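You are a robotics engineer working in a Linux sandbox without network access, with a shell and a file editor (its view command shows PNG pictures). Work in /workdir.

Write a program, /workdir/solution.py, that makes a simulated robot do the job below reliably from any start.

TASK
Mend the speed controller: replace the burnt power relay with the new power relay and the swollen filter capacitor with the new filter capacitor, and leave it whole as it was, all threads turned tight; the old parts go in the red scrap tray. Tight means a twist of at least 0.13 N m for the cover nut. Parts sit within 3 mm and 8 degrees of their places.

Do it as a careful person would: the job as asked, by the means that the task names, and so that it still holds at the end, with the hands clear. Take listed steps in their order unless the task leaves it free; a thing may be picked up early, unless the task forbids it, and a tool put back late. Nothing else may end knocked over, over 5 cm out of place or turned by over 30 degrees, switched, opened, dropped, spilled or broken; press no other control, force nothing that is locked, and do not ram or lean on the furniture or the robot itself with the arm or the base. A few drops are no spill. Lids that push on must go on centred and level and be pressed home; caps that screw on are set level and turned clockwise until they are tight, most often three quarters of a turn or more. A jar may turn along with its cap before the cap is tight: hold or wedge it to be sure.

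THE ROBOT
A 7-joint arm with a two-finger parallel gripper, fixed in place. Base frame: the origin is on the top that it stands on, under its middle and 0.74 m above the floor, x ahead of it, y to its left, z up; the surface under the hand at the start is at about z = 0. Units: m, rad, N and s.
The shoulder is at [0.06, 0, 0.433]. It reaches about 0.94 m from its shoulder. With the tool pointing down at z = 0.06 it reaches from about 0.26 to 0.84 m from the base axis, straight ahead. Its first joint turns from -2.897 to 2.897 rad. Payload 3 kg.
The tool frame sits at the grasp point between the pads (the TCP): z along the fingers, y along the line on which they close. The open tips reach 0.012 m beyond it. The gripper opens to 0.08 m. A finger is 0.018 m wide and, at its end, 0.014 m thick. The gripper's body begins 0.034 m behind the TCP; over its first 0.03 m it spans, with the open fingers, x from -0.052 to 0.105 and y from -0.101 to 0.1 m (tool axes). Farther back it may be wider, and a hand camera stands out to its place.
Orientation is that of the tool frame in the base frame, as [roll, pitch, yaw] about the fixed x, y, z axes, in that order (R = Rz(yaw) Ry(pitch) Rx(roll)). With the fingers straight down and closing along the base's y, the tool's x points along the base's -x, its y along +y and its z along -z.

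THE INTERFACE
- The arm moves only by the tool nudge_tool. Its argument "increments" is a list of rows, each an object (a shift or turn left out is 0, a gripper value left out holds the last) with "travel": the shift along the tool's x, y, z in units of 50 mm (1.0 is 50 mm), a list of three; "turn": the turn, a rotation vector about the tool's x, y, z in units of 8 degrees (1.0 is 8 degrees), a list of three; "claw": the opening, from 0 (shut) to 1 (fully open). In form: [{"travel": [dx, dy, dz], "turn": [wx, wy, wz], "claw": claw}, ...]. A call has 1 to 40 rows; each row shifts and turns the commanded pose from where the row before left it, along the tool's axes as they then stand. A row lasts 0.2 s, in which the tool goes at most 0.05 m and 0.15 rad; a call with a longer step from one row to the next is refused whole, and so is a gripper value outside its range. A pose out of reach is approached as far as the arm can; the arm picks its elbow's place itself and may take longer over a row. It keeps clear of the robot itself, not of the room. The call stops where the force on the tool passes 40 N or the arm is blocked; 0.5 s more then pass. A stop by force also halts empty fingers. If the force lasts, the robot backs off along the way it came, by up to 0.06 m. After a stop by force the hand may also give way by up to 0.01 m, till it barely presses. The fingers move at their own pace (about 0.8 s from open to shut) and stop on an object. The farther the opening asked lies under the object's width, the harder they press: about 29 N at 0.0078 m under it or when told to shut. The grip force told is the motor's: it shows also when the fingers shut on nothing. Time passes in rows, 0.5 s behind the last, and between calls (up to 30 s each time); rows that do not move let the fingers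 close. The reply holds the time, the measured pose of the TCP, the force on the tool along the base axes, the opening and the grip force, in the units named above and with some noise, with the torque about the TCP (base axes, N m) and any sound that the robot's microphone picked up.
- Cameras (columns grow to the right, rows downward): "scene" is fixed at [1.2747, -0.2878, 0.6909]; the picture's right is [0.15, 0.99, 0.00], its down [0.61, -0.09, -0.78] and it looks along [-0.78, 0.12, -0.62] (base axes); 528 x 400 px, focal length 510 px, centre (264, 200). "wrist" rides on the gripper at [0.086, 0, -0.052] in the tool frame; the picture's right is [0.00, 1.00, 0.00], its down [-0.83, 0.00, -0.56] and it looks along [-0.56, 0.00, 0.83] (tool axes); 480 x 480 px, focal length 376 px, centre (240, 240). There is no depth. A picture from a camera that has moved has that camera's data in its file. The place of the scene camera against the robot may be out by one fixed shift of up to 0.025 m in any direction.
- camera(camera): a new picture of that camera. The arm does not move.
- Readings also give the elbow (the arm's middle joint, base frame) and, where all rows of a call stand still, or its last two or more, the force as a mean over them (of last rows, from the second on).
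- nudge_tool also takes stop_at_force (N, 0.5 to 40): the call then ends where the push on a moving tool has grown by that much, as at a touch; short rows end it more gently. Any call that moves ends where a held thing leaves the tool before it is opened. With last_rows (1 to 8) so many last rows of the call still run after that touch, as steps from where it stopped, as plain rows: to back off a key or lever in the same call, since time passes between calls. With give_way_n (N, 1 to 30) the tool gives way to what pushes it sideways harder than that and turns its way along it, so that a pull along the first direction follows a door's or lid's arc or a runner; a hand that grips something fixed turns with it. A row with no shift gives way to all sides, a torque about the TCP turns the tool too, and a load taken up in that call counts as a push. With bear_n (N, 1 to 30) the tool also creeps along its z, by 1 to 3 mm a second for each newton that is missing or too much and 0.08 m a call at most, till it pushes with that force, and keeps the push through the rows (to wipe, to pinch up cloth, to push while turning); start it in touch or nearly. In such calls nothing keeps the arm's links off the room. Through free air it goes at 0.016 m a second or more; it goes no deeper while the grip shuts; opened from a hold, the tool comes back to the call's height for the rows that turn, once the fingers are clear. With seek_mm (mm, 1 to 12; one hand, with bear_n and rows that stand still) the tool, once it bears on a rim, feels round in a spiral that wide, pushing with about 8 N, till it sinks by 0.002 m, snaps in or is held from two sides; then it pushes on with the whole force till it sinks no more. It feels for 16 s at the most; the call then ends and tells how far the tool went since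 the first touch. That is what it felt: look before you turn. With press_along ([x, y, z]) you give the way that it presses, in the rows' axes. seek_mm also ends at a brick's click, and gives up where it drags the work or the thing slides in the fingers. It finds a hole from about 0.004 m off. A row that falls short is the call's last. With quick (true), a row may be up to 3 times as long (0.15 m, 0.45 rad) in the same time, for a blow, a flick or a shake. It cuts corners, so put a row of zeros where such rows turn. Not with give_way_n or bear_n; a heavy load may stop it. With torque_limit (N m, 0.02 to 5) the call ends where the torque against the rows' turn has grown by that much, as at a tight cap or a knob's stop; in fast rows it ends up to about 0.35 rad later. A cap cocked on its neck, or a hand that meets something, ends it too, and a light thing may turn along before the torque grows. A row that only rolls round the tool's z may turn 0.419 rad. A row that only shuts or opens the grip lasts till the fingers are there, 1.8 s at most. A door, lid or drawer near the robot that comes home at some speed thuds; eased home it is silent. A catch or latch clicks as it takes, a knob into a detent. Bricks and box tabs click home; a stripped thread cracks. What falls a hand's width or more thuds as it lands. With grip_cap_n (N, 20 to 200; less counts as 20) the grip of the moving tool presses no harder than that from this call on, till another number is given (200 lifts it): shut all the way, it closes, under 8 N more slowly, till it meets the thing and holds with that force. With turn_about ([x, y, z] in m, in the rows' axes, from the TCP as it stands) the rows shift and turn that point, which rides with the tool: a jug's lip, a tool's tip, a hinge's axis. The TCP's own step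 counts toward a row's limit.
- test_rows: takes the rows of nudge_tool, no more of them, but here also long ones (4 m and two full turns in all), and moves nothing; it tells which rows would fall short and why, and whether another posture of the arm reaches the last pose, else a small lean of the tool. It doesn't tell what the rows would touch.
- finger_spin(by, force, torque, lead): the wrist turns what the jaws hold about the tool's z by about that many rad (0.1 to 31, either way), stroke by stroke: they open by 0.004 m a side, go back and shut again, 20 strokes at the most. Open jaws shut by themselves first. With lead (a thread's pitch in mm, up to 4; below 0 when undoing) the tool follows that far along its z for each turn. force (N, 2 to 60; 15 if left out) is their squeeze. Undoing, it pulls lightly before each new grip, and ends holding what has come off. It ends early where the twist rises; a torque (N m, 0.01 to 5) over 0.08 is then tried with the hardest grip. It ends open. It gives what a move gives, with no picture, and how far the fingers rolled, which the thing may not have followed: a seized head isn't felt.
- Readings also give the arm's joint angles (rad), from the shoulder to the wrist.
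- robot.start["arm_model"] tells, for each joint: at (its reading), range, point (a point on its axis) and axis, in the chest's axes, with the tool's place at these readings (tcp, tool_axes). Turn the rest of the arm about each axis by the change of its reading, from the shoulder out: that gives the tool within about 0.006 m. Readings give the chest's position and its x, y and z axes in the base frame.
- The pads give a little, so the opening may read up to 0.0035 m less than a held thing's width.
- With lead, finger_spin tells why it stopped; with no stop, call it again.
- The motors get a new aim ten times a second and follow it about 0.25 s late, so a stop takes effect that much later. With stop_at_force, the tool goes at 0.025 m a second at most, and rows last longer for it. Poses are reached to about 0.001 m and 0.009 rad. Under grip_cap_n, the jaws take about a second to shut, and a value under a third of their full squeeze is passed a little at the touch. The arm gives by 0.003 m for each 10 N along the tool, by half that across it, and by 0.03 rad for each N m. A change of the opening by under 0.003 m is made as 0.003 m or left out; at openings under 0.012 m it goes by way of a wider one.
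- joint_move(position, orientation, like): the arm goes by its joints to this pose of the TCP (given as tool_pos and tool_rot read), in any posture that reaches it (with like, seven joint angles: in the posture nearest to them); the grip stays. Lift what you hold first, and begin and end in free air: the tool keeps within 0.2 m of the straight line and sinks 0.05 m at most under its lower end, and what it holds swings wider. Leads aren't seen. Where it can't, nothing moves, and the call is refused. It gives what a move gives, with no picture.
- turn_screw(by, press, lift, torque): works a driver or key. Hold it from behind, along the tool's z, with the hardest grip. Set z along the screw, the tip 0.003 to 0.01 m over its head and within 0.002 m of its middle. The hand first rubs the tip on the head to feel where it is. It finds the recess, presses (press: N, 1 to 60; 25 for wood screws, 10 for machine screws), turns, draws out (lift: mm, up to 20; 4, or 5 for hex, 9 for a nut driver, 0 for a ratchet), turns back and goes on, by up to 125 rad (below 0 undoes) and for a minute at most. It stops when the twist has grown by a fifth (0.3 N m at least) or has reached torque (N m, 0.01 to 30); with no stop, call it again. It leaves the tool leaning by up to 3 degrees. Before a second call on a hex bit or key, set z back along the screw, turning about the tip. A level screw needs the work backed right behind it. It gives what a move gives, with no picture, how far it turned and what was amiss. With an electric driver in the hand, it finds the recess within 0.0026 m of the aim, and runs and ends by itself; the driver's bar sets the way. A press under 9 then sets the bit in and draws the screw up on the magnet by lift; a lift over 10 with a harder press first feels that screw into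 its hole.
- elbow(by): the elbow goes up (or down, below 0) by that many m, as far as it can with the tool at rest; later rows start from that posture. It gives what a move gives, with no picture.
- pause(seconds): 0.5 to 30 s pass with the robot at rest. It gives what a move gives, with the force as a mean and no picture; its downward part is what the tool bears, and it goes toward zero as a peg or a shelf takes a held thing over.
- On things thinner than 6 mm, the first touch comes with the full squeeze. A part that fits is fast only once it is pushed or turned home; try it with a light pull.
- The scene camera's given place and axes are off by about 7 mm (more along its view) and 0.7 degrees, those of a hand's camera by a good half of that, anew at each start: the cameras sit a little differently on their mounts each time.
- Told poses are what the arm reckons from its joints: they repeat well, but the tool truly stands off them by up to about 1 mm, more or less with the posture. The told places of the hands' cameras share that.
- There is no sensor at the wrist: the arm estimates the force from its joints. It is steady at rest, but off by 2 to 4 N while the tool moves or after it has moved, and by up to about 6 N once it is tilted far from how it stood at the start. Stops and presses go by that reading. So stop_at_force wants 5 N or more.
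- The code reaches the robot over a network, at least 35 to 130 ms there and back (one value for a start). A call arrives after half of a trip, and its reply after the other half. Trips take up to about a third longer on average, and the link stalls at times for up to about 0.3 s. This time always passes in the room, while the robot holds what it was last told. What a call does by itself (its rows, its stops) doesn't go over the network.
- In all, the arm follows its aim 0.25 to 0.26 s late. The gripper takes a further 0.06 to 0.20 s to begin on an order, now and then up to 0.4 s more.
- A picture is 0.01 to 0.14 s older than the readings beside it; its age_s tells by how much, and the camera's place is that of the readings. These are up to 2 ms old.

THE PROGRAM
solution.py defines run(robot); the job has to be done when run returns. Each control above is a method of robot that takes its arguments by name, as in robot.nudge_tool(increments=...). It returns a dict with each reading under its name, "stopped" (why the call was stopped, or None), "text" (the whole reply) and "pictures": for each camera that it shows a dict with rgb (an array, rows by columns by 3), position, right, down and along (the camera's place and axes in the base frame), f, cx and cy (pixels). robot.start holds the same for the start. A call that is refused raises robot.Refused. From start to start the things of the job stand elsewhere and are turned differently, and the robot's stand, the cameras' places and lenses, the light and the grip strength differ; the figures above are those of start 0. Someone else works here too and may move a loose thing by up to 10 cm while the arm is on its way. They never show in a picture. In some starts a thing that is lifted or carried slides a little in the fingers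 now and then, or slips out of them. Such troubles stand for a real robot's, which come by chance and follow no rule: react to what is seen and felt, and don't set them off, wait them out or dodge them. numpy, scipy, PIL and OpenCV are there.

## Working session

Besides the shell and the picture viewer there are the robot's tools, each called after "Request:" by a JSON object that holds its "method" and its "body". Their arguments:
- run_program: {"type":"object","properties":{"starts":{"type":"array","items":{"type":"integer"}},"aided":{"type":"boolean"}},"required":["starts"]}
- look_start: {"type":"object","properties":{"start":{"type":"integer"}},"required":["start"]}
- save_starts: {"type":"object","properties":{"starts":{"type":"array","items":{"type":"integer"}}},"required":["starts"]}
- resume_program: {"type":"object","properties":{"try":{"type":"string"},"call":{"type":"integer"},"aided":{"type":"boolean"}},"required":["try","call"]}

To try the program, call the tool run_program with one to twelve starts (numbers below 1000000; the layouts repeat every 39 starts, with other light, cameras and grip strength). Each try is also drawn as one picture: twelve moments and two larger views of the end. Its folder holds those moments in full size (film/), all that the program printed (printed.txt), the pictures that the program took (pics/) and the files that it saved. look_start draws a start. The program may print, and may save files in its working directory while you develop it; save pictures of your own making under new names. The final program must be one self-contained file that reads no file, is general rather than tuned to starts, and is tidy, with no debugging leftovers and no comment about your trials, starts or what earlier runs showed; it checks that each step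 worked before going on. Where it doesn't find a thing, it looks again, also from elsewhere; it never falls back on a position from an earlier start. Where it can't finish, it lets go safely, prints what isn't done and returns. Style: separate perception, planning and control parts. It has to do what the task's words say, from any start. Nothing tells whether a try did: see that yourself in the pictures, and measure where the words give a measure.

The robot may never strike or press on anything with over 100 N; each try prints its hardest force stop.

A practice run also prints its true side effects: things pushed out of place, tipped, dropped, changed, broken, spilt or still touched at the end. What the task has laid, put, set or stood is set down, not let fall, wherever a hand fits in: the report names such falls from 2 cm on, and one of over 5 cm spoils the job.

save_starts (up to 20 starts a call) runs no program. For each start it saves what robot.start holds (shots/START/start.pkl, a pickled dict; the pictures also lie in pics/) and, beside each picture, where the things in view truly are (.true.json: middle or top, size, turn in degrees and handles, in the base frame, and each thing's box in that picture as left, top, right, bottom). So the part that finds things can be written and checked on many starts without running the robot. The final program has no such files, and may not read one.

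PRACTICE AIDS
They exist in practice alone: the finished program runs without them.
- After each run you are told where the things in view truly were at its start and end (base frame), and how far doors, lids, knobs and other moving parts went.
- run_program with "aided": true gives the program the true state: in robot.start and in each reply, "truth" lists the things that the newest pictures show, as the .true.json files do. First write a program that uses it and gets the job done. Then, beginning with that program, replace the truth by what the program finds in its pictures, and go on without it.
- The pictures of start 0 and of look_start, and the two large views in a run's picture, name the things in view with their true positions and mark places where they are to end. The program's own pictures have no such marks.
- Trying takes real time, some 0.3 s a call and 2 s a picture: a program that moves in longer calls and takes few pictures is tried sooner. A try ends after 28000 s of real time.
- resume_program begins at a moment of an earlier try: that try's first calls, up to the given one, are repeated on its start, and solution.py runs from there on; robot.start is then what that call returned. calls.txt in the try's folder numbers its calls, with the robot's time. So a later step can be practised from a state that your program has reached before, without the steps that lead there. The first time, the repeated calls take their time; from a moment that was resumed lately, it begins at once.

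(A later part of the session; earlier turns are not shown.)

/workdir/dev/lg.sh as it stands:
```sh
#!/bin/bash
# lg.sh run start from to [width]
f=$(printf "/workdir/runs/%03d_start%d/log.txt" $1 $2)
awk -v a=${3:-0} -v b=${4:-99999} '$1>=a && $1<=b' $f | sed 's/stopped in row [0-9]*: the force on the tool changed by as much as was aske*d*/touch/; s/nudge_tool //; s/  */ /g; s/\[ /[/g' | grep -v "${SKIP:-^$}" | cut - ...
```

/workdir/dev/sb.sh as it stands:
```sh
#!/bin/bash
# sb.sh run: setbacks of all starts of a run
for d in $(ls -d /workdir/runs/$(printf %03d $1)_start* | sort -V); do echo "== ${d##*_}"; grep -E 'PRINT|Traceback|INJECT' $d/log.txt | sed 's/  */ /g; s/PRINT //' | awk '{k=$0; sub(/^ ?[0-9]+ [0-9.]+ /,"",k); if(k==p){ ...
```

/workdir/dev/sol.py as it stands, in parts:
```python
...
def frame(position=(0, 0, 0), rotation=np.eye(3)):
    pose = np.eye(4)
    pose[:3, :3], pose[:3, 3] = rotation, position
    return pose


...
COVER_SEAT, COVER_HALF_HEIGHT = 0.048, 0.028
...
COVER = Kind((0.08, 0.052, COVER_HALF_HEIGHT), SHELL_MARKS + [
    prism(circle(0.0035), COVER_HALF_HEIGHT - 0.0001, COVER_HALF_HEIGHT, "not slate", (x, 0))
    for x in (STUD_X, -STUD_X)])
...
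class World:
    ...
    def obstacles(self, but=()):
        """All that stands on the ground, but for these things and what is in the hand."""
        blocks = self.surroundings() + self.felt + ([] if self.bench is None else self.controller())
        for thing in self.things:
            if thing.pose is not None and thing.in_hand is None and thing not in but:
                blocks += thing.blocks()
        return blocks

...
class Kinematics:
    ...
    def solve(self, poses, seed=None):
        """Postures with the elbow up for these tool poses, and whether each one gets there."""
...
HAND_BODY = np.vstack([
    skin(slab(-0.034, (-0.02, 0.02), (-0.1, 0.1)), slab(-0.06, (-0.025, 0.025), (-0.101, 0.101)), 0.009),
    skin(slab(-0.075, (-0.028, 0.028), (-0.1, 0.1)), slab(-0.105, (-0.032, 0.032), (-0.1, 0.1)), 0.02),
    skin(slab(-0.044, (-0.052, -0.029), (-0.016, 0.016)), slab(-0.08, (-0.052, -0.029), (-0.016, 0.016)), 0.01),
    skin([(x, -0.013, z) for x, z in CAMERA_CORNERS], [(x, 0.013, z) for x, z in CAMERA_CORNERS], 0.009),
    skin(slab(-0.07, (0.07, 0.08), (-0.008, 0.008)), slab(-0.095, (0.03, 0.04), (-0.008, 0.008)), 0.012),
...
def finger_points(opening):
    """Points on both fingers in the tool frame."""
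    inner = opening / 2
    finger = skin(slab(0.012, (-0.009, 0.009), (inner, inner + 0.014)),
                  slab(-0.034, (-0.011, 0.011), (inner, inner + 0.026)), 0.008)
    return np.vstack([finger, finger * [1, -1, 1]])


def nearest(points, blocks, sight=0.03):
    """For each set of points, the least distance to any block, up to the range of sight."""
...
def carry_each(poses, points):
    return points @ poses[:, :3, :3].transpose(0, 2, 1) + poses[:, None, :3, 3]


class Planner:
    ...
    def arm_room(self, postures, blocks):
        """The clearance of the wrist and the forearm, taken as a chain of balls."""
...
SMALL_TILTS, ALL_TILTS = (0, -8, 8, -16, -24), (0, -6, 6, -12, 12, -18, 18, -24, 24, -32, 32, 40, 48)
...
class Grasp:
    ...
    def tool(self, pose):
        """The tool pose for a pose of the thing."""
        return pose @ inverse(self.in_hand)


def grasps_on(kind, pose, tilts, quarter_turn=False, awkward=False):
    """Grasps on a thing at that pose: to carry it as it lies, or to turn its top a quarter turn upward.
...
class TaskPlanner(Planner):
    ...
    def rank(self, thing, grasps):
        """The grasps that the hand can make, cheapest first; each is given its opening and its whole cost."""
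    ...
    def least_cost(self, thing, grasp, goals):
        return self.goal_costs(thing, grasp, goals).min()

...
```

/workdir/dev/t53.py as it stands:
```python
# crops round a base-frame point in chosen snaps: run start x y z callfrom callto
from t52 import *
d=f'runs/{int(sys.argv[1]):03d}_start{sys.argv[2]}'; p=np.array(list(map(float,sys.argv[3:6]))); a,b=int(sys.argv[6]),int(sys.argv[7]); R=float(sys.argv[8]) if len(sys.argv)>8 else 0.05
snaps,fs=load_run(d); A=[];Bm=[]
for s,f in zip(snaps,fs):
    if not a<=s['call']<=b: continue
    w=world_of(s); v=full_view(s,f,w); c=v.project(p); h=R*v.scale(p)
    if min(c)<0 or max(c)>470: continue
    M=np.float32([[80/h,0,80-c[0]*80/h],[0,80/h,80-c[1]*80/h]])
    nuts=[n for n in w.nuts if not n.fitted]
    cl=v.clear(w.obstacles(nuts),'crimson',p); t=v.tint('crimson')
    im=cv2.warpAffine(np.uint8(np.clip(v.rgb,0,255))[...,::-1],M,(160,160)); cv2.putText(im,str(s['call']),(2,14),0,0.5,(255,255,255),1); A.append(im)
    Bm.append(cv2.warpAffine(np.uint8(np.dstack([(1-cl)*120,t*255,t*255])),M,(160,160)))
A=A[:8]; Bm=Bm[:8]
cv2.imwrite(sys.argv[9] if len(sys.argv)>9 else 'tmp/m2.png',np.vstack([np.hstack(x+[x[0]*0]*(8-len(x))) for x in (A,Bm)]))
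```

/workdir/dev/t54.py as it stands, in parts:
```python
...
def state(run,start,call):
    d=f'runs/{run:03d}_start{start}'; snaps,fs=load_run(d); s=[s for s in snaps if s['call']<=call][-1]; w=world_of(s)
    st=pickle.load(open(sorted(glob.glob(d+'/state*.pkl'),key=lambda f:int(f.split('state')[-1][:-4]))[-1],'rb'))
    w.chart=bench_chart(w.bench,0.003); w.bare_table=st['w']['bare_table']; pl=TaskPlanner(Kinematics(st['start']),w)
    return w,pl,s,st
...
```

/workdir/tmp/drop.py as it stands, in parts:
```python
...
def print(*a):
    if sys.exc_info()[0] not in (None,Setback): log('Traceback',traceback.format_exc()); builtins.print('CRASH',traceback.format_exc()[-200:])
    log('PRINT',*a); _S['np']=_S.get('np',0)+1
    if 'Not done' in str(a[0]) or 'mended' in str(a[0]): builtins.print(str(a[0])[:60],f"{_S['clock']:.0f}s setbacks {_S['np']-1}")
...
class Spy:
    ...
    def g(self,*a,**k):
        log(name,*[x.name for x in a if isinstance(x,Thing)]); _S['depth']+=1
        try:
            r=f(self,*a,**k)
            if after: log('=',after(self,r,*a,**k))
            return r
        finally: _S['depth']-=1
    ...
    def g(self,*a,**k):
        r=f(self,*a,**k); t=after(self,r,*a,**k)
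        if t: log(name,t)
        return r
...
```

Request:
{"method": "run_program", "body": {"starts": [142,147,148,149,150,151,152,153,154,155,156,157], "aided": true}}

```text
start 142: the program ran to its end; ended at 1196 s after 751 calls; force stops 0; side effects: none; picture: runs/045_start142/film.png
truly, at the start (base frame, m): vented cover middle [0.371, 0.562, 0.055], turned -135.0 degrees; cover nut middle [0.416, 0.607, 0.083], turned -135.0 degrees; cover nut middle [0.326, 0.517, 0.083], turned -135.0 degrees; new power relay middle [0.503, 0.588, 0.018], turned -60.0 degrees; new filter capacitor middle [0.173, 0.471, 0.023], turned -135.0 degrees; red scrap tray top [0.262, 0.403, 0.012], turned 45.0 degrees; speed controller leaflet middle [0.529, 0.382, 0.133], turned -136.0 degrees; scrap tray middle [0.262, 0.403, 0.019], turned -135.0 degrees; speed controller base middle [0.371, 0.562, 0.045], turned -135.0 degrees; repair jig middle [0.364, 0.569, 0.006], turned -135.0 degrees; yellow bench cloth middle [0.306, 0.111, 0.024], its own corners [[0.371, 0.085, 0.002], [0.313, 0.02, 0.021], [0.212, 0.101, 0.014], [0.43, 0.144, 0.001]], 17% lying open
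truly, at the end (base frame, m): vented cover middle [-0.011, 0.351, 0.035], turned 134.0 degrees; cover nut middle [0.173, 0.589, 0.007], turned -74.0 degrees; cover nut middle [0.229, 0.646, 0.007], turned -100.0 degrees; new power relay middle [0.374, 0.592, 0.046], turned -135.0 degrees; new filter capacitor middle [0.338, 0.557, 0.047], turned 5.0 degrees; burnt power relay middle [0.283, 0.424, 0.026], turned -121.0 degrees; swollen filter capacitor middle [0.241, 0.381, 0.029], turned 30.0 degrees; red scrap tray top [0.261, 0.403, 0.012], turned 45.0 degrees; scrap tray middle [0.261, 0.403, 0.019], turned -135.0 degrees; speed controller base middle [0.371, 0.561, 0.045], turned -135.0 degrees; repair jig middle [0.364, 0.569, 0.006], turned -135.0 degrees
Not done: put the cover back; tighten the first nut; tighten 1196s setbacks 12

start 147: the program ran to its end; ended at 1687 s after 1093 calls; force stops 0; side effects: none; picture: runs/045_start147/film.png
truly, at the start (base frame, m): vented cover middle [0.66, 0.235, 0.055], turned 180.0 degrees; cover nut middle [0.724, 0.235, 0.083], turned -180.0 degrees; cover nut middle [0.596, 0.235, 0.083], turned -180.0 degrees; new power relay middle [0.728, 0.324, 0.018], turned -15.0 degrees; new filter capacitor middle [0.425, 0.306, 0.019], turned -104.0 degrees; red scrap tray top [0.47, 0.2, 0.012], turned 0.0 degrees; scrap tray middle [0.47, 0.2, 0.019], turned 180.0 degrees; speed controller leaflet middle [0.631, -0.024, 0.133], turned 178.0 degrees; speed controller base middle [0.66, 0.235, 0.045], turned 180.0 degrees; repair jig middle [0.66, 0.245, 0.006], turned 180.0 degrees; yellow bench cloth middle [0.295, -0.038, 0.024], its own corners [[0.323, -0.102, 0.002], [0.235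, -0.107, 0.021], [0.221, 0.021, 0.014], [0.406, -0.103, 0.001]], 17% lying open
truly, at the end (base frame, m): vented cover middle [0.661, 0.234, 0.055], turned 180.0 degrees; cover nut middle [0.724, 0.234, 0.083], turned 42.0 degrees; cover nut middle [0.596, 0.235, 0.083], turned -4.0 degrees; burnt power relay middle [0.501, 0.201, 0.026], turned 0.0 degrees; swollen filter capacitor middle [0.441, 0.202, 0.029], turned 150.0 degrees; red scrap tray top [0.471, 0.2, 0.012], turned 0.0 degrees; scrap tray middle [0.471, 0.2, 0.019], turned 180.0 degrees; speed controller base middle [0.66, 0.235, 0.045], turned 180.0 degrees; repair jig middle [0.661, 0.245, 0.006], turned 180.0 degrees; speed controller leaflet middle [0.631, -0.024, 0.133], turned 178.0 degrees; yellow bench cloth middle [0.295, -0.038, 0.024], its own corners [[0.323, -0.102, 0.002], [0.235, -0.107, 0.021], [0.221, 0.021, 0.014], [0.406, -0.103, 0.001]], 17% lying open
The controller is mended. 1687s setbacks 5

start 148: the program ran to its end; ended at 1635 s after 1042 calls; force stops 0; side effects: none; picture: runs/045_start148/film.png
truly, at the start (base frame, m): vented cover middle [0.71, 0.185, 0.055], turned 180.0 degrees; cover nut middle [0.774, 0.185, 0.083], turned -180.0 degrees; cover nut middle [0.646, 0.185, 0.083], turned -180.0 degrees; new power relay middle [0.553, 0.342, 0.01], turned 111.0 degrees; new filter capacitor middle [0.476, 0.236, 0.019], turned -105.0 degrees; red scrap tray top [0.52, 0.15, 0.012], turned 0.0 degrees; speed controller leaflet middle [0.694, -0.084, 0.133], turned -174.0 degrees; yellow bench cloth middle [0.345, -0.088, 0.024], its own corners [[0.373, -0.152, 0.002], [0.285, -0.157, 0.021], [0.271, -0.029, 0.014], [0.456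, -0.153, 0.001]], 17% lying open; scrap tray middle [0.52, 0.15, 0.019], turned 180.0 degrees; speed controller base middle [0.71, 0.185, 0.045], turned 180.0 degrees
truly, at the end (base frame, m): vented cover middle [0.709, 0.184, 0.055], turned 180.0 degrees; cover nut middle [0.773, 0.184, 0.083], turned 99.0 degrees; cover nut middle [0.645, 0.185, 0.083], turned 170.0 degrees; burnt power relay middle [0.549, 0.149, 0.026], turned 91.0 degrees; swollen filter capacitor middle [0.487, 0.149, 0.023], turned -90.0 degrees; red scrap tray top [0.52, 0.15, 0.012], turned 0.0 degrees; scrap tray middle [0.52, 0.15, 0.019], turned 180.0 degrees; speed controller base middle [0.709, 0.184, 0.045], turned 180.0 degrees; repair jig middle [0.71, 0.194, 0.006], turned 180.0 degrees; speed controller leaflet middle [0.694, -0.084, 0.133], turned -174.0 degrees; yellow bench cloth middle [0.345, -0.088, 0.024], its own corners [[0.373, -0.152, 0.002], [0.285, -0.157, 0.021], [0.271, -0.029, 0.014], [0.456, -0.153, 0.001]], 17% lying open
The controller is mended. 1635s setbacks 5

start 149: the program ran to its end; ended at 1802 s after 1197 calls; force stops 0; side effects: none; picture: runs/045_start149/film.png
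truly, at the start (base frame, m): vented cover middle [0.371, 0.562, 0.055], turned -135.0 degrees; cover nut middle [0.417, 0.607, 0.083], turned -135.0 degrees; cover nut middle [0.326, 0.517, 0.083], turned -135.0 degrees; new power relay middle [0.205, 0.489, 0.018], turned -37.0 degrees; new filter capacitor middle [0.136, 0.507, 0.019], turned 10.0 degrees; red scrap tray top [0.262, 0.403, 0.012], turned 45.0 degrees
truly, at the end (base frame, m): vented cover middle [0.372, 0.564, 0.055], turned -135.0 degrees; cover nut middle [0.417, 0.608, 0.083], turned 23.0 degrees; cover nut middle [0.327, 0.518, 0.083], turned -34.0 degrees; burnt power relay middle [0.285, 0.425, 0.026], turned 120.0 degrees; swollen filter capacitor middle [0.242, 0.382, 0.029], turned 180.0 degrees; red scrap tray top [0.262, 0.404, 0.012], turned 45.0 degrees; scrap tray middle [0.262, 0.404, 0.019], turned -135.0 degrees; speed controller base middle [0.372, 0.563, 0.045], turned -135.0 degrees; repair jig middle [0.365, 0.57, 0.006], turned -135.0 degrees; speed controller leaflet middle [0.531, 0.383, 0.133], turned -139.0 degrees; yellow bench cloth middle [0.306, 0.111, 0.024], its own corners [[0.372, 0.085, 0.002], [0.313, 0.02, 0.021], [0.212, 0.101, 0.014], [0.431, 0.143, 0.001]], 17% lying open
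The controller is mended. 1802s setbacks 6

start 150: the program ran to its end; ended at 1458 s after 919 calls; force stops 0; side effects: none; picture: runs/045_start150/film.png
truly, at the start (base frame, m): vented cover middle [0.371, 0.562, 0.055], turned -135.0 degrees; cover nut middle [0.417, 0.607, 0.083], turned -135.0 degrees; cover nut middle [0.326, 0.517, 0.083], turned -135.0 degrees; new power relay middle [0.497, 0.554, 0.018], turned -143.0 degrees; new filter capacitor middle [0.132, 0.5, 0.019], turned 18.0 degrees; red scrap tray top [0.243, 0.402, 0.012], turned -64.0 degrees; scrap tray middle [0.243, 0.402, 0.019], turned 116.0 degrees
truly, at the end (base frame, m): vented cover middle [0.371, 0.56, 0.055], turned -135.0 degrees; cover nut middle [0.416, 0.605, 0.083], turned -82.0 degrees; cover nut middle [0.326, 0.515, 0.083], turned 59.0 degrees; burnt power relay middle [0.23, 0.427, 0.026], turned 120.0 degrees; swollen filter capacitor middle [0.255, 0.372, 0.029], turned -90.0 degrees; red scrap tray top [0.243, 0.4, 0.012], turned -64.0 degrees; scrap tray middle [0.243, 0.4, 0.019], turned 116.0 degrees; speed controller base middle [0.371, 0.56, 0.045], turned -135.0 degrees; repair jig middle [0.364, 0.568, 0.006], turned -135.0 degrees; speed controller leaflet middle [0.539, 0.366, 0.133], turned -137.0 degrees; yellow bench cloth middle [0.306, 0.111, 0.024], its own corners [[0.372, 0.085, 0.002], [0.313, 0.02, 0.021], [0.212, 0.101, 0.014], [0.431, 0.143, 0.001]], 17% lying open
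The controller is mended. 1457s setbacks 2

start 151: the program ran to its end; ended at 1698 s after 1092 calls; force stops 0; side effects: none; picture: runs/045_start151/film.png
truly, at the start (base frame, m): vented cover middle [0.633, -0.3, 0.055], turned 135.0 degrees; cover nut middle [0.678, -0.346, 0.083], turned 135.0 degrees; cover nut middle [0.588, -0.255, 0.083], turned 135.0 degrees; new power relay middle [0.566, -0.219, 0.018], turned -144.0 degrees; new filter capacitor middle [0.559, -0.107, 0.019], turned -133.0 degrees; red scrap tray top [0.461, -0.182, 0.012], turned -144.0 degrees; speed controller leaflet middle [0.418, -0.499, 0.133], turned 140.0 degrees; yellow bench cloth middle [0.182, -0.235, 0.024], its own corners [[0.156, -0.301, 0.002], [0.09, -0.242, 0.021], [0.171, -0.141, 0.014], [0.214, -0.36, 0.001]], 17% lying open; scrap tray middle [0.461, -0.182, 0.019], turned 36.0 degrees
truly, at the end (base frame, m): vented cover middle [0.631, -0.3, 0.055], turned 135.0 degrees; cover nut middle [0.677, -0.345, 0.083], turned -87.0 degrees; cover nut middle [0.587, -0.255, 0.083], turned 83.0 degrees; burnt power relay middle [0.486, -0.165, 0.022], turned 120.0 degrees; swollen filter capacitor middle [0.437, -0.2, 0.029], turned 180.0 degrees; red scrap tray top [0.461, -0.182, 0.012], turned -144.0 degrees; scrap tray middle [0.461, -0.182, 0.019], turned 36.0 degrees; speed controller base middle [0.632, -0.3, 0.045], turned 135.0 degrees; repair jig middle [0.639, -0.293, 0.006], turned 135.0 degrees; speed controller leaflet middle [0.418, -0.499, 0.133], turned 140.0 degrees; yellow bench cloth middle [0.182, -0.235, 0.024], its own corners [[0.156, -0.301, 0.002], [0.09, -0.242, 0.021], [0.171, -0.141, 0.014], [0.214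, -0.36, 0.001]], 17% lying open
The controller is mended. 1698s setbacks 4

start 152: the program ran to its end; ended at 1329 s after 850 calls; force stops 0; side effects: none; picture: runs/045_start152/film.png
truly, at the start (base frame, m): vented cover middle [0.407, 0.598, 0.055], turned -135.0 degrees; cover nut middle [0.452, 0.643, 0.083], turned -135.0 degrees; cover nut middle [0.361, 0.552, 0.083], turned -135.0 degrees; new power relay middle [0.487, 0.694, 0.018], turned -33.0 degrees; new filter capacitor middle [0.158, 0.496, 0.019], turned -60.0 degrees; red scrap tray top [0.297, 0.438, 0.012], turned 45.0 degrees; scrap tray middle [0.297, 0.438, 0.019], turned -135.0 degrees; speed controller leaflet middle [0.579, 0.415, 0.133], turned -128.0 degrees; speed controller base middle [0.407, 0.598, 0.045], turned -135.0 degrees; repair jig middle [0.4, 0.605, 0.006], turned -135.0 degrees; yellow bench cloth middle [0.341, 0.146, 0.024], its own corners [[0.407, 0.121, 0.002], [0.348, 0.055, 0.021], [0.248, 0.136, 0.014], [0.466, 0.179, 0.001]], 17% lying open
truly, at the end (base frame, m): vented cover middle [0.407, 0.599, 0.055], turned -135.0 degrees; cover nut middle [0.452, 0.644, 0.083], turned -111.0 degrees; cover nut middle [0.362, 0.554, 0.083], turned -100.0 degrees; burnt power relay middle [0.319, 0.461, 0.026], turned -120.0 degrees; swollen filter capacitor middle [0.277, 0.42, 0.029], turned 0.0 degrees; red scrap tray top [0.297, 0.439, 0.012], turned 45.0 degrees; scrap tray middle [0.297, 0.439, 0.019], turned -135.0 degrees; speed controller base middle [0.407, 0.599, 0.045], turned -135.0 degrees; repair jig middle [0.4, 0.605, 0.006], turned -135.0 degrees; speed controller leaflet middle [0.579, 0.415, 0.133], turned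 -128.0 degrees; yellow bench cloth middle [0.341, 0.146, 0.024], its own corners [[0.407, 0.121, 0.002], [0.348, 0.055, 0.021], [0.248, 0.136, 0.014], [0.466, 0.179, 0.001]], 17% lying open
The controller is mended. 1329s setbacks 0

start 153: the program ran to its end; ended at 1811 s after 1064 calls; force stops 0; side effects: none; picture: runs/045_start153/film.png
truly, at the start (base frame, m): vented cover middle [0.76, 0.235, 0.055], turned 180.0 degrees; cover nut middle [0.824, 0.235, 0.083], turned -180.0 degrees; cover nut middle [0.696, 0.235, 0.083], turned -180.0 degrees; new power relay middle [0.702, 0.343, 0.018], turned 152.0 degrees; new filter capacitor middle [0.56, 0.416, 0.011], turned -134.0 degrees; red scrap tray top [0.57, 0.2, 0.012], turned 0.0 degrees; yellow bench cloth middle [0.395, -0.038, 0.024], its own corners [[0.423, -0.102, 0.002], [0.335, -0.107, 0.021], [0.321, 0.021, 0.014], [0.506, -0.103, 0.001]], 17% lying open; speed controller leaflet middle [0.743, -0.058, 0.133], turned -169.0 degrees; scrap tray middle [0.57, 0.2, 0.019], turned 180.0 degrees
truly, at the end (base frame, m): vented cover middle [0.757, 0.234, 0.055], turned 180.0 degrees; cover nut middle [0.822, 0.234, 0.083], turned -31.0 degrees; cover nut middle [0.694, 0.234, 0.083], turned -163.0 degrees; burnt power relay middle [0.6, 0.2, 0.026], turned -120.0 degrees; swollen filter capacitor middle [0.539, 0.2, 0.029], turned -30.0 degrees; red scrap tray top [0.568, 0.2, 0.012], turned 0.0 degrees; scrap tray middle [0.568, 0.2, 0.019], turned 180.0 degrees; speed controller base middle [0.758, 0.234, 0.045], turned 180.0 degrees; repair jig middle [0.758, 0.245, 0.006], turned 180.0 degrees; speed controller leaflet middle [0.743, -0.058, 0.133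], turned -169.0 degrees; yellow bench cloth middle [0.395, -0.038, 0.024], its own corners [[0.423, -0.102, 0.002], [0.335, -0.107, 0.021], [0.321, 0.021, 0.014], [0.506, -0.103, 0.001]], 17% lying open
The controller is mended. 1811s setbacks 5

start 154: the program ran to its end; ended at 1427 s after 939 calls; force stops 0; side effects: none; picture: runs/045_start154/film.png
truly, at the start (base frame, m): vented cover middle [0.336, 0.527, 0.055], turned -135.0 degrees; cover nut middle [0.381, 0.572, 0.083], turned -135.0 degrees; cover nut middle [0.291, 0.481, 0.083], turned -135.0 degrees; new power relay middle [0.157, 0.473, 0.018], turned -69.0 degrees; new filter capacitor middle [0.15, 0.402, 0.019], turned -46.0 degrees; red scrap tray top [0.226, 0.368, 0.012], turned 45.0 degrees; speed controller leaflet middle [0.497, 0.36, 0.133], turned -133.0 degrees; yellow bench cloth middle [0.27, 0.075, 0.024], its own corners [[0.336, 0.05, 0.002], [0.277, -0.016, 0.021], [0.177, 0.065, 0.014], [0.395, 0.108, 0.001]], 17% lying open; scrap tray middle [0.226, 0.368, 0.019], turned -135.0 degrees; speed controller base middle [0.336, 0.527, 0.045], turned -135.0 degrees; repair jig middle [0.329, 0.534, 0.006], turned -135.0 degrees
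truly, at the end (base frame, m): vented cover middle [0.336, 0.528, 0.055], turned -136.0 degrees; cover nut middle [0.381, 0.572, 0.083], turned 90.0 degrees; cover nut middle [0.29, 0.482, 0.083], turned 109.0 degrees; burnt power relay middle [0.204, 0.348, 0.026], turned 60.0 degrees; swollen filter capacitor middle [0.247, 0.389, 0.029], turned -180.0 degrees; red scrap tray top [0.226, 0.368, 0.012], turned 45.0 degrees; scrap tray middle [0.226, 0.368, 0.019], turned -135.0 degrees; speed controller base middle [0.336, 0.527, 0.045], turned -135.0 degrees; repair jig middle [0.329, 0.534, 0.006], turned -135.0 degrees; speed controller leaflet middle [0.497, 0.36, 0.133], turned -133.0 degrees; yellow bench cloth middle [0.27, 0.075, 0.024], its own corners [[0.336, 0.05, 0.002], [0.277, -0.016, 0.021], [0.177, 0.065, 0.014], [0.395, 0.108, 0.001]], 17% lying open
The controller is mended. 1426s setbacks 3

start 155: the program ran to its end; ended at 1648 s after 1048 calls; force stops 0; side effects: none; picture: runs/045_start155/film.png
truly, at the start (base frame, m): vented cover middle [0.66, 0.135, 0.055], turned 180.0 degrees; cover nut middle [0.724, 0.135, 0.083], turned -180.0 degrees; cover nut middle [0.596, 0.135, 0.083], turned -180.0 degrees; new power relay middle [0.485, 0.178, 0.018], turned 152.0 degrees; new filter capacitor middle [0.429, 0.253, 0.019], turned -102.0 degrees; red scrap tray top [0.47, 0.1, 0.012], turned 0.0 degrees; scrap tray middle [0.47, 0.1, 0.019], turned 180.0 degrees; speed controller base middle [0.66, 0.135, 0.045], turned 180.0 degrees; repair jig middle [0.66, 0.145, 0.006], turned 180.0 degrees; speed controller leaflet middle [0.636, -0.161, 0.133], turned -168.0 degrees; yellow bench cloth middle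 [0.295, -0.138, 0.024], its own corners [[0.323, -0.202, 0.002], [0.235, -0.207, 0.021], [0.221, -0.079, 0.014], [0.406, -0.203, 0.001]], 17% lying open
truly, at the end (base frame, m): vented cover middle [0.661, 0.136, 0.055], turned 180.0 degrees; cover nut middle [0.724, 0.135, 0.083], turned -19.0 degrees; cover nut middle [0.596, 0.136, 0.083], turned -149.0 degrees; burnt power relay middle [0.5, 0.1, 0.022], turned -90.0 degrees; swollen filter capacitor middle [0.44, 0.1, 0.029], turned 120.0 degrees; red scrap tray top [0.47, 0.101, 0.012], turned 0.0 degrees; scrap tray middle [0.47, 0.101, 0.019], turned 180.0 degrees; speed controller base middle [0.66, 0.135, 0.045], turned 180.0 degrees; repair jig middle [0.66, 0.145, 0.006], turned 180.0 degrees; speed controller leaflet middle [0.636, -0.161, 0.133], turned -168.0 degrees; yellow bench cloth middle [0.295, -0.138, 0.024], its own corners [[0.323, -0.202, 0.002], [0.235, -0.207, 0.021], [0.221, -0.079, 0.014], [0.406, -0.203, 0.001]], 17% lying open
The controller is mended. 1648s setbacks 4

start 156: the program ran to its end; ended at 1508 s after 980 calls; force stops 0; side effects: none; picture: runs/045_start156/film.png
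truly, at the start (base frame, m): vented cover middle [0.633, -0.3, 0.055], turned 135.0 degrees; cover nut middle [0.678, -0.346, 0.083], turned 135.0 degrees; cover nut middle [0.588, -0.255, 0.083], turned 135.0 degrees; new power relay middle [0.704, -0.383, 0.018], turned -162.0 degrees; new filter capacitor middle [0.562, -0.064, 0.019], turned -150.0 degrees; red scrap tray top [0.474, -0.191, 0.012], turned -45.0 degrees; yellow bench cloth middle [0.182, -0.235, 0.024], its own corners [[0.156, -0.301, 0.002], [0.09, -0.242, 0.021], [0.171, -0.141, 0.014], [0.214, -0.36, 0.001]], 17% lying open; speed controller leaflet middle [0.486, -0.487, 0.133], turned 135.0 degrees; scrap tray middle [0.474, -0.191, 0.019], turned 135.0 degrees; speed controller base middle [0.633, -0.3, 0.045], turned 135.0 degrees
truly, at the end (base frame, m): vented cover middle [0.632, -0.3, 0.055], turned 135.0 degrees; cover nut middle [0.678, -0.345, 0.083], turned 49.0 degrees; cover nut middle [0.588, -0.254, 0.083], turned 175.0 degrees; burnt power relay middle [0.495, -0.212, 0.026], turned 150.0 degrees; swollen filter capacitor middle [0.452, -0.169, 0.029], turned 90.0 degrees; red scrap tray top [0.474, -0.19, 0.012], turned -45.0 degrees; scrap tray middle [0.474, -0.19, 0.019], turned 135.0 degrees; speed controller base middle [0.633, -0.3, 0.045], turned 135.0 degrees; repair jig middle [0.64, -0.293, 0.006], turned 135.0 degrees; speed controller leaflet middle [0.486, -0.487, 0.133], turned 135.0 degrees; yellow bench cloth middle [0.182, -0.235, 0.024], its own corners [[0.156, -0.301, 0.002], [0.09, -0.242, 0.021], [0.171, -0.141, 0.014], [0.214, -0.36, 0.001]], 17% lying open
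The controller is mended. 1508s setbacks 4

start 157: the program ran to its end; ended at 1839 s after 1073 calls; force stops 0; side effects: none; picture: runs/045_start157/film.png
truly, at the start (base frame, m): vented cover middle [0.704, -0.371, 0.055], turned 135.0 degrees; cover nut middle [0.749, -0.416, 0.083], turned 135.0 degrees; cover nut middle [0.658, -0.326, 0.083], turned 135.0 degrees; new power relay middle [0.781, -0.248, 0.015], turned 121.0 degrees; new filter capacitor middle [0.612, -0.11, 0.019], turned -129.0 degrees; red scrap tray top [0.566, -0.219, 0.012], turned 136.0 degrees
truly, at the end (base frame, m): vented cover middle [0.703, -0.37, 0.055], turned 135.0 degrees; cover nut middle [0.748, -0.415, 0.083], turned -19.0 degrees; cover nut middle [0.657, -0.325, 0.083], turned 17.0 degrees; burnt power relay middle [0.586, -0.239, 0.026], turned 150.0 degrees; swollen filter capacitor middle [0.542, -0.195, 0.023], turned 118.0 degrees; red scrap tray top [0.565, -0.218, 0.012], turned 136.0 degrees; scrap tray middle [0.565, -0.218, 0.019], turned -44.0 degrees; speed controller base middle [0.703, -0.37, 0.045], turned 135.0 degrees; repair jig middle [0.71, -0.363, 0.006], turned 135.0 degrees; speed controller leaflet middle [0.517, -0.544, 0.133], turned 140.0 degrees; yellow bench cloth middle [0.252, -0.306, 0.024], its own corners [[0.227, -0.371, 0.002], [0.161, -0.313, 0.021], [0.242, -0.212, 0.014], [0.285, -0.43, 0.001]], 17% lying open
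The controller is mended. 1839s setbacks 6
```

```bash
cd /workdir && dev/sb.sh 45
```

```text
== start142
177 INJECT cover [217.1 39.6 130.1] up3 yaw135
179 take off the cover: the cover SLIP
213 INJECT cover [276.6 -9.6 99.4] up8 yaw-179
215 take off the cover: the cover SLIP
540 put the cover back: the cover GONE
580 put the cover back: the hand finds no way to move the cover x9
751 Not done: put the cover back; tighten the first nut; tighten
== start147
332 fit the new relay: the new relay SLIP
450 INJECT new capacitor [243.7 -74.3 47.6] up87 yaw-86
452 fit the new capacitor: the new capacitor SLIP
523 INJECT new capacitor [225.8 -80.9 52.1] up90 yaw-62
525 fit the new capacitor: the new capacitor SLIP
561 INJECT new capacitor [219.3 -79.1 77.3] up7 yaw180
563 fit the new capacitor: the new capacitor SLIP
704 INJECT cover [314.9 3.9 79.4] up6 yaw75
706 put the cover back: the cover SLIP
== start148
83 INJECT first nut [ 63.9 -0.4 120.1] up1 yaw-0
85 take off the first nut: the first nut SLIP
107 take off the first nut: the first nut sits on a stud and may have caught on its thread
255 INJECT burnt relay [ 50.9 73.9 109.4] up1 yaw0
257 scrap the burnt relay: the burnt relay SLIP
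291 INJECT burnt relay [84.4 59.4 58.6] up0 yaw151
293 scrap the burnt relay: the burnt relay SLIP
513 INJECT swollen capacitor [ 45. -30.4 78.5] up1 yaw13
515 scrap the swollen capacitor: the swollen capacitor SLIP
== start149
81 INJECT first nut [ 244.6 -121.7 50.1] up7 yaw-37
83 take off the first nut: the first nut SLIP
189 INJECT cover [-10.7 1.1 118. ] up1 yaw-5
191 take off the cover: the cover SLIP
256 INJECT burnt relay [109.4 35. 82.3] up1 yaw-124
258 scrap the burnt relay: the burnt relay SLIP
323 fit the new relay: the new relay GONE
436 fit the new relay: the new relay SLIP
507 INJECT new relay [ -2.6 -38.5 95.3] up0 yaw-59
509 fit the new relay: the new relay SLIP
== start150
245 INJECT new relay [-82.9 92.4 82. ] up91 yaw-8
247 fit the new relay: the new relay SLIP
361 INJECT new relay [-24.7 -19.4 105.8] up0 yaw-60
363 fit the new relay: the new relay SLIP
== start151
207 INJECT burnt relay [176.6 14.6 67.9] up0 yaw-95
209 scrap the burnt relay: the burnt relay SLIP
243 INJECT burnt relay [188.8 3.1 60.3] up5 yaw0
245 scrap the burnt relay: the burnt relay SLIP
318 INJECT new relay [ 97.7 -16. 56.5] up93 yaw77
320 fit the new relay: the new relay SLIP
675 INJECT first nut [ 63.6 1. 147.8] up0 yaw-103
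677 tighten the first nut: the first nut SLIP
== start152
== start153
179 INJECT second nut [208.6 -84.5 61.8] up1 yaw104
181 take off the second nut: the second nut SLIP
225 INJECT cover [202.8 31.6 117. ] up1 yaw51
227 take off the cover: the cover SLIP
291 INJECT burnt relay [68.7 66.3 98.6] up1 yaw0
293 scrap the burnt relay: the burnt relay SLIP
327 INJECT burnt relay [117.6 54.6 54.3] up90 yaw131
329 scrap the burnt relay: the burnt relay SLIP
873 tighten the second nut: the second nut SLIP
== start154
283 INJECT new relay [117.3 -93.9 59. ] up1 yaw160
285 fit the new relay: the new relay SLIP
459 fit the new capacitor: the new capacitor SLIP
770 tighten the second nut: the second nut SLIP
== start155
84 INJECT first nut [101.5 -88.1 80. ] up2 yaw47
86 take off the first nut: the first nut SLIP
228 INJECT burnt relay [ 32.3 67.1 100.2] up2 yaw57
230 scrap the burnt relay: the burnt relay SLIP
492 INJECT new capacitor [ 26.3 -21.7 106.4] up1 yaw111
494 fit the new capacitor: the new capacitor SLIP
638 INJECT first nut [ 79.7 -47.6 122.6] up0 yaw94
640 tighten the first nut: the first nut SLIP
== start156
177 INJECT cover [171.7 31.1 129.5] up0 yaw42
179 take off the cover: the cover SLIP
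213 INJECT cover [247.4 14.7 105.6] up3 yaw113
215 take off the cover: the cover SLIP
393 INJECT new relay [ 43.4 -85.7 69. ] up1 yaw-143
395 fit the new relay: the new relay SLIP
564 INJECT new capacitor [158.4 -92.2 65.6] up0 yaw-89
566 fit the new capacitor: the new capacitor SLIP
== start157
175 INJECT second nut [ 67.3 -100. 87.5] up4 yaw48
177 take off the second nut: the second nut SLIP
290 INJECT new relay [ 328.3 -112.1 52.4] up91 yaw45
292 fit the new relay: the new relay SLIP
408 INJECT swollen capacitor [ 39.2 -27.6 82.2] up1 yaw9
410 scrap the swollen capacitor: the swollen capacitor SLIP
440 scrap the swollen capacitor: the jaws missed the swollen capacitor x2
546 INJECT new capacitor [ 257.2 -151.4 101.9] up37 yaw159
548 fit the new capacitor: the new capacitor SLIP
```

```bash
cd /workdir && dev/lg.sh 45 142 210 275 330 | cut -c1-330; echo ...; dev/lg.sh 45 142 500 600 260; OMP_NUM_THREADS=1 python3 dev/t53.py 45 142 -0.011 0.351 0.035 500 585 0.2 tmp/c142.png
```

```text
 212 389.6 measure_load [-0.4 -0.5 41.5] pitch1.5 m0.88 cover [228.9 55.5 119. ] up12 yaw135 err[-0.5 -0.2 -0.2] t12
 212 389.6 put_down
 213 392.0 INJECT cover [276.6 -9.6 99.4] up8 yaw-179
 215 394.7 PRINT take off the cover: the cover slipped out of the fingers
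 215 394.7 let_go
 228 407.2 take_stock cover [249.1 -27.8 45.6] up12 yaw-153 err[0.8 -1.9 -1.5] t13 | scrap tray [189.7 34.3 19. ] up0 yaw-0 err[1. -1. -0.] t0 | first nut [40. -160.1 6.5] up0 yaw-75 err[0.4 -0.8 -0.5] t0 | second nut [119.9 -159.7 6.5] up0 yaw-45 err[0.4 -0.7 -0.5] t0 | new relay [-111.4 75.8 18. ] up90 yaw75 err[0.5 -0.3 -0. ]
 228 407.2 inspect cover
 237 424.2 = cover [248.9 -28.3 46.4] up12 yaw-153 err[0.5 -1.5 -0.7] t13
 237 424.2 pick cover
 241 436.6 recheck cover [249.5 -28.2 46.4] up12 yaw-153 err[0.1 -2. -0.7] t13 m0.91
 244 441.6 lower left 0.1 off[-0.2 -0.2] F[-1.3, -2.0, -0.5]
 245 442.8 grip o0.0398 f43.4 tilt0 askew0 planned[0.1 0.2 42.1]
 248 446.5 measure_load [0.6 -0.1 41.7] pitch1.5 m0.83 cover [249.3 -28.1 118. ] up13 yaw-154 err[-0.6 -0.7 -0.2] t12
 248 446.5 put_down
 252 451.1 measure_load [0.6 -0.1 41.6] pitch1.3 m0.81 cover [360.3 -119.8 63.2] up0 yaw-90 err[0.5 -1.6 0.2] t1
 254 454.6 ! touch F [-1.1, -0.3, -2.8] z 0.0715 o 0.0398
 255 455.9 ! touch F [-2.6, 0.0, -0.5] z 0.0708 o 0.0398
 255 455.9 lower left 0.9 off[-0.7 0.4] F[-2.6, 0.0, -0.5]
 256 457.1 release [359.9 -118.8 70.7] up179 yaw-90
 257 458.5 STEP scrap the burnt relay
 267 467.5 take_stock cover [360.1 -120.7 28. ] up0 yaw-90 err[-0. -0.8 0. ] t0 | scrap tray [189.7 34.3 19. ] up0 yaw-0 err[1. -1. -0.] t0 | first nut [40. -160.1 6.5] up0 yaw-75 err[0.4 -0.8 -0.5] t0 | second nut [119.9 -159.7 6.5] up0 yaw-45 err[0.4 -0.7 -0.5] t0 | new relay [-111.4 75.8 18. ] up90 yaw75 err[0.5 -0.3 -0. ] t9
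 267 467.5 pick burnt relay
 271 474.6 recheck burnt relay [-22.7 -19.6 46. ] up0 yaw0 err[-0.7 -1.2 -0. ] t0 m0.99
 274 479.6 lower left 0.0 off[-0.1 0.3] F[-1.0, -0.3, 0.0]
 275 481.0 grip o0.0192 f42.9 tilt-0 askew0 planned[0.2 -0. 9.6]
...
 500 800.1 ! touch snap F [-1.9, 0.0, 1.0] z 0.0744 o 0.0
 502 802.4 STEP put the cover back
 512 812.6 take_stock cover [360.1 -120.7 28. ] up0 yaw-90 err[-0. -0.8 0. ] t0 | scrap tray [189.7 34.3 19. ] up0 yaw-0 err[1. -1. -0.] t0 | first nut [40. -160.1 6.5] up0 yaw-75 err[0.4 -0.8 -0.5] t0 | second nut [119.9 -159.7 6.5] up0 yaw-45 err[0.4 -0.7 -0
 512 812.6 refit_cover
 518 823.6 measure_fixture [0.8 0.5 31.2] up0 yaw-0 moved [-0.2 -0.9 -0.8] m0.89
 518 823.6 take_upright cover
 527 832.6 take_stock cover [359.5 -120.8 28. ] up0 yaw-90 err[-0. -0.8 0. ] t0 | scrap tray [188.9 34. 19. ] up0 yaw0 err[1. -1. -0.] t0 | first nut [39.4 -160.6 6.5] up0 yaw-75 err[0.4 -0.8 -0.5] t0 | second nut [119.2 -160.1 6.5] up0 yaw-45 err[0.4 -0.7 -0.
 527 832.6 inspect cover
 536 848.0 = cover [359.8 -120.3 28. ] up0 yaw-90 err[0. -1.4 -0. ] t0
 536 848.0 pick cover
 540 853.5 PRINT put the cover back: the cover is not where it was
 540 853.5 let_go
 553 866.2 take_stock cover LOST | scrap tray [188.9 34. 19. ] up0 yaw0 err[1. -1. -0.] t0 | first nut [39.4 -160.6 6.5] up0 yaw-75 err[0.4 -0.8 -0.5] t0 | second nut [119.2 -160.1 6.5] up0 yaw-45 err[0.4 -0.7 -0.5] t0 | burnt relay [158.6 34.2 26. ] up0 yaw15
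 562 876.5 take_stock cover LOST | scrap tray [188.9 34. 19. ] up0 yaw0 err[1. -1. -0.] t0 | first nut [39.4 -160.6 6.5] up0 yaw-75 err[0.4 -0.8 -0.5] t0 | second nut [119.2 -160.1 6.5] up0 yaw-45 err[0.4 -0.7 -0.5] t0 | burnt relay [158.6 34.2 26. ] up0 yaw15
 571 892.5 take_stock cover [418.3 -122.2 28. ] up0 yaw-91 err[0.5 -1.5 -0. ] t0 | scrap tray [188.9 34. 19. ] up0 yaw0 err[1. -1. -0.] t0 | first nut [39.4 -160.6 6.5] up0 yaw-75 err[0.4 -0.8 -0.5] t0 | second nut [119.2 -160.1 6.5] up0 yaw-45 err[0.4 -0.7 -0
 571 892.5 inspect cover
 580 908.8 = cover [418.3 -122.4 28. ] up0 yaw-91 err[0.3 -1.4 -0. ] t0
 580 908.8 PRINT put the cover back: the hand finds no way to move the cover
 580 908.8 let_go
 592 926.1 take_stock cover [418.3 -122.4 28. ] up0 yaw-91 err[0.3 -1.4 -0. ] t0 | scrap tray [188.9 34. 19. ] up0 yaw0 err[1. -1. -0.] t0 | first nut [39.4 -160.6 6.5] up0 yaw-75 err[0.4 -0.8 -0.5] t0 | second nut [119.2 -160.1 6.5] up0 yaw-45 err[0.4 -0.7 -0
 592 926.1 inspect cover
```

View /workdir/runs/045_start142/film.png

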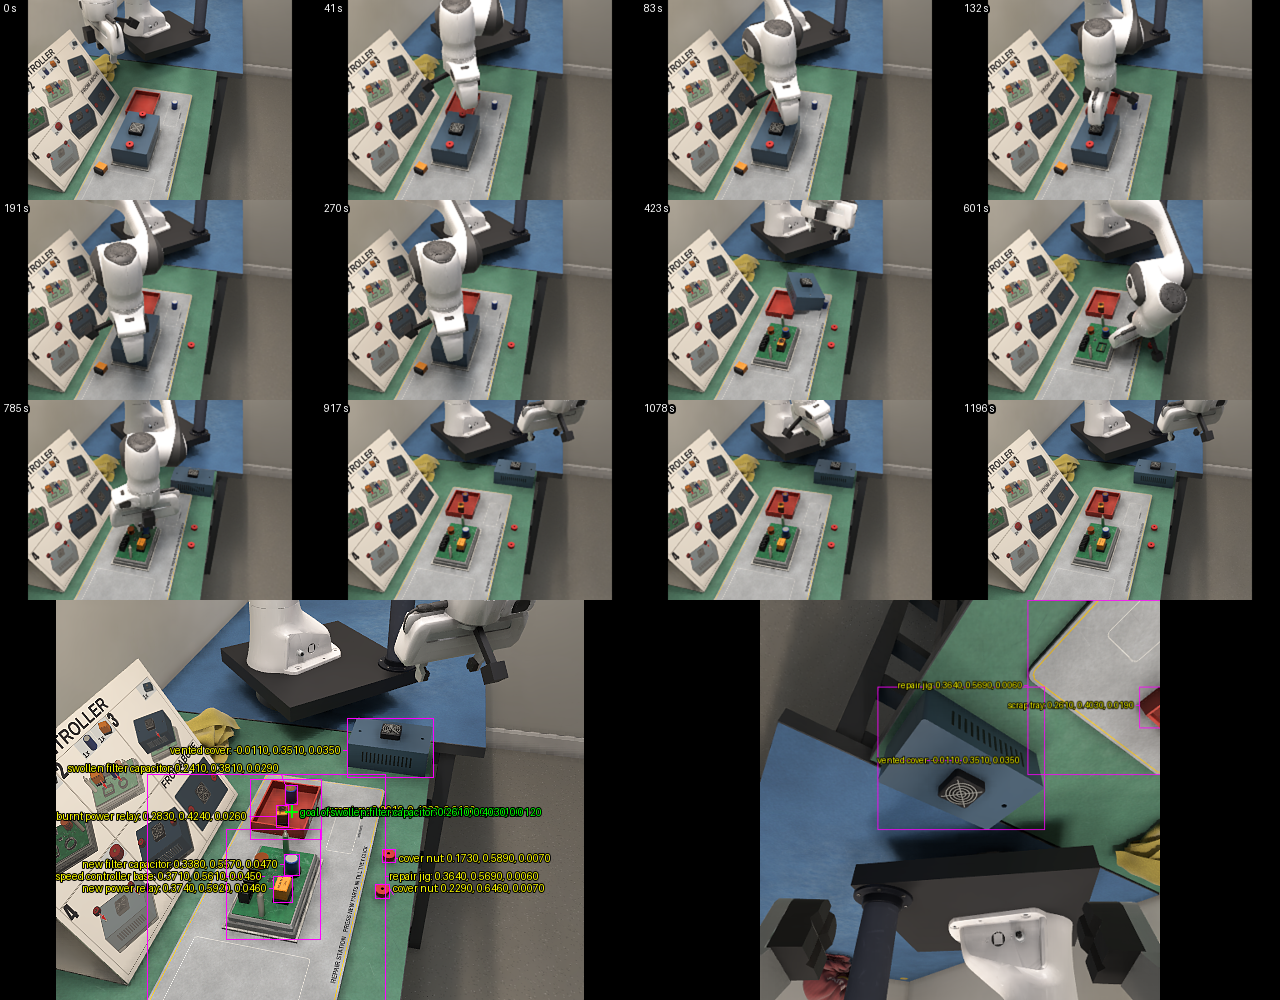

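```bash
cd /workdir && sed -n '535,542p' runs/045_start142/calls.txt | cut -c1-250; cat > dev/t62.py <<'EOF'
from t54 import *
np.set_printoptions(precision=3,suppress=True,linewidth=200)
w,pl,s,st=state(45,142,592); t=w.cover; print(t.place)
for name,G in (('small',grasps_on(COVER,t.pose,SMALL_TILTS)),('all',grasps_on(COVER,t.pose,ALL_TILTS))):
    tools=np.array([g.tool(t.pose) for g in G]); q,good=pl.kinematics.solve(tools)
    ground,blocks=w.ground(),w.obstacles([t]); fingers=carry_each(tools,finger_points(0.05))
    print(name,good*1); print(nearest(carry_each(tools,HAND_BODY),ground+blocks)); print(nearest(fingers,blocks)); print(pl.arm_room(q,ground+blocks)); print(len(pl.rank(t,G)))
    for i,b in enumerate(blocks[:3]): print(i,nearest(carry_each(tools,HAND_BODY),[b]),pl.arm_room(q,[b]))
seat=w.bench@frame((0,0,COVER_SEAT))
G=pl.rank(t,grasps_on(COVER,t.pose,SMALL_TILTS))
print([pl.least_cost(t,g,[(seat,0)]) for g in G])
EOF
OMP_NUM_THREADS=1 python3 dev/t62.py
```

```text
535 848.0 s nudge_tool
536 848.1 s camera
537 851.7 s joint_move
538 852.7 s nudge_tool
539 853.5 s nudge_tool
540 853.5 s camera
541 854.7 s nudge_tool
542 855.7 s nudge_tool
[-0.011  0.35   0.028]
small [1 1 1 0 0 1 1 1 1 1]
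[ 0.007  0.002  0.011 -0.002 -0.01   0.007  0.011  0.002  0.014  0.018]
[0.03 0.03 0.03 0.03 0.03 0.03 0.03 0.03 0.03 0.03]
[-0.036 -0.009 -0.033  0.01   0.015  0.003 -0.011  0.016 -0.022 -0.034]
0
0 [ 0.007  0.002  0.011 -0.002 -0.01   0.007  0.011  0.002  0.016  0.02 ] [0.03 0.03 0.03 0.03 0.03 0.03 0.03 0.03 0.03 0.03]
1 [0.03 0.03 0.03 0.03 0.03 0.03 0.03 0.03 0.03 0.03] [0.03  0.03  0.03  0.03  0.025 0.03  0.03  0.03  0.03  0.03 ]
2 [0.011 0.011 0.011 0.011 0.011 0.011 0.011 0.011 0.014 0.018] [-0.036 -0.009 -0.033  0.01   0.015  0.003 -0.011  0.016 -0.022 -0.034]
all [1 1 1 1 1 0 1 0 1 0 1 1 1 1 1 1 1 1 1 0 1 0 1 0 0 0]
[ 0.007  0.003  0.01  -0.001  0.012 -0.003  0.015 -0.01   0.018 -0.011  0.023  0.027  0.03   0.007  0.01   0.003  0.012 -0.001  0.015 -0.003  0.018 -0.005  0.023 -0.008 -0.013 -0.017]
[0.03  0.03  0.03  0.03  0.03  0.03  0.03  0.03  0.03  0.03  0.03  0.03  0.03  0.03  0.03  0.03  0.03  0.03  0.03  0.03  0.03  0.03  0.03  0.03  0.029 0.027]
[-0.036 -0.016 -0.037  0.002 -0.028  0.011 -0.029  0.015 -0.036  0.008 -0.041 -0.038 -0.028  0.003 -0.007  0.013 -0.019  0.022 -0.026  0.03  -0.034  0.029 -0.04   0.012 -0.006 -0.025]
0
0 [ 0.007  0.003  0.01  -0.001  0.014 -0.003  0.017 -0.01   0.02  -0.011  0.024  0.028  0.03   0.007  0.01   0.003  0.014 -0.001  0.017 -0.003  0.02  -0.005  0.024 -0.008 -0.013 -0.017] [0.03  0.03  0.03  0.03  0.03  0.03  0.03  0.03  0.03  0.03  0.03  0.03  0.03  0.03  0.03  0.03  0.03  0.03  0.03  0.03  0.03  0.03  0.03  0.03  0.03  0.021]
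1 [0.03 0.03 0.03 0.03 0.03 0.03 0.03 0.03 0.03 0.03 0.03 0.03 0.03 0.03 0.03 0.03 0.03 0.03 0.03 0.03 0.03 0.03 0.03 0.03 0.03 0.03] [ 0.03   0.03   0.03   0.03   0.03   0.03   0.03   0.025  0.03   0.008  0.03   0.03   0.03   0.03   0.03   0.03   0.03   0.03   0.03   0.03   0.03   0.029  0.03   0.012 -0.006 -0.025]
2 [0.011 0.012 0.012 0.012 0.012 0.011 0.015 0.011 0.018 0.011 0.023 0.027 0.03  0.011 0.012 0.012 0.012 0.012 0.015 0.011 0.018 0.011 0.023 0.011 0.012 0.012] [-0.036 -0.016 -0.037  0.002 -0.028  0.011 -0.029  0.015 -0.036  0.017 -0.041 -0.038 -0.028  0.003 -0.007  0.013 -0.019  0.022 -0.026  0.03  -0.034  0.03  -0.04   0.03   0.03   0.03 ]
[]
```

```bash
cd /workdir && grep -l "" runs/*/log.txt | wc -l; grep -H "is not where it was" runs/0[234]*/log.txt runs/0[34]*/printed.txt | sed 's/runs\///; s/\/log.txt:/ /; s/  */ /g' | awk '{print}' | grep -v "new relay" | cut -c1-140 | head -50
```

```text
145
020_start27 393 620.5 PRINT fit the new capacitor: the new capacitor is not where it was
026_start15 817 1155.4 PRINT put the cover back: the cover is not where it was
026_start15 870 1231.2 PRINT put the cover back: the cover is not where it was
026_start15 923 1307.4 PRINT put the cover back: the cover is not where it was
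026_start15 976 1381.8 PRINT put the cover back: the cover is not where it was
026_start15 1029 1457.0 PRINT put the cover back: the cover is not where it was
026_start27 455 694.9 PRINT fit the new capacitor: the new capacitor is not where it was
026_start30 386 585.4 PRINT fit the new capacitor: the new capacitor is not where it was
027_start15 240 396.6 PRINT take off the cover: the cover is not where it was
027_start15 261 422.4 PRINT take off the cover: the cover is not where it was
027_start15 282 448.6 PRINT take off the cover: the cover is not where it was
027_start15 303 474.7 PRINT take off the cover: the cover is not where it was
027_start15 324 500.4 PRINT take off the cover: the cover is not where it was
027_start15 345 526.7 PRINT take off the cover: the cover is not where it was
027_start37 392 625.6 PRINT fit the new capacitor: the new capacitor is not where it was
028_start40 655 1030.5 PRINT put the cover back: the cover is not where it was
029_start40 865 1394.8 PRINT tighten the second nut: the second nut is not where it was
034_start95 796 1199.0 PRINT tighten the second nut: the second nut is not where it was
037_start104 717 1095.2 PRINT tighten the second nut: the second nut is not where it was
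042_start127 721 1062.0 PRINT tighten the first nut: the first nut is not where it was
042_start130 883 1488.5 PRINT tighten the second nut: the second nut is not where it was
042_start130 917 1544.8 PRINT tighten the second nut: the second nut is not where it was
042_start130 994 1669.4 PRINT tighten the second nut: the second nut is not where it was
042_start130 1024 1708.3 PRINT tighten the second nut: the second nut is not where it was
042_start130 1054 1747.0 PRINT tighten the second nut: the second nut is not where it was
042_start130 1084 1787.4 PRINT tighten the second nut: the second nut is not where it was
042_start130 1114 1826.1 PRINT tighten the second nut: the second nut is not where it was
042_start130 1144 1864.8 PRINT tighten the second nut: the second nut is not where it was
042_start130 1174 1904.9 PRINT tighten the second nut: the second nut is not where it was
045_start142 540 853.5 PRINT put the cover back: the cover is not where it was
038_start1005/printed.txt:tighten the first nut: the first nut is not where it was
```

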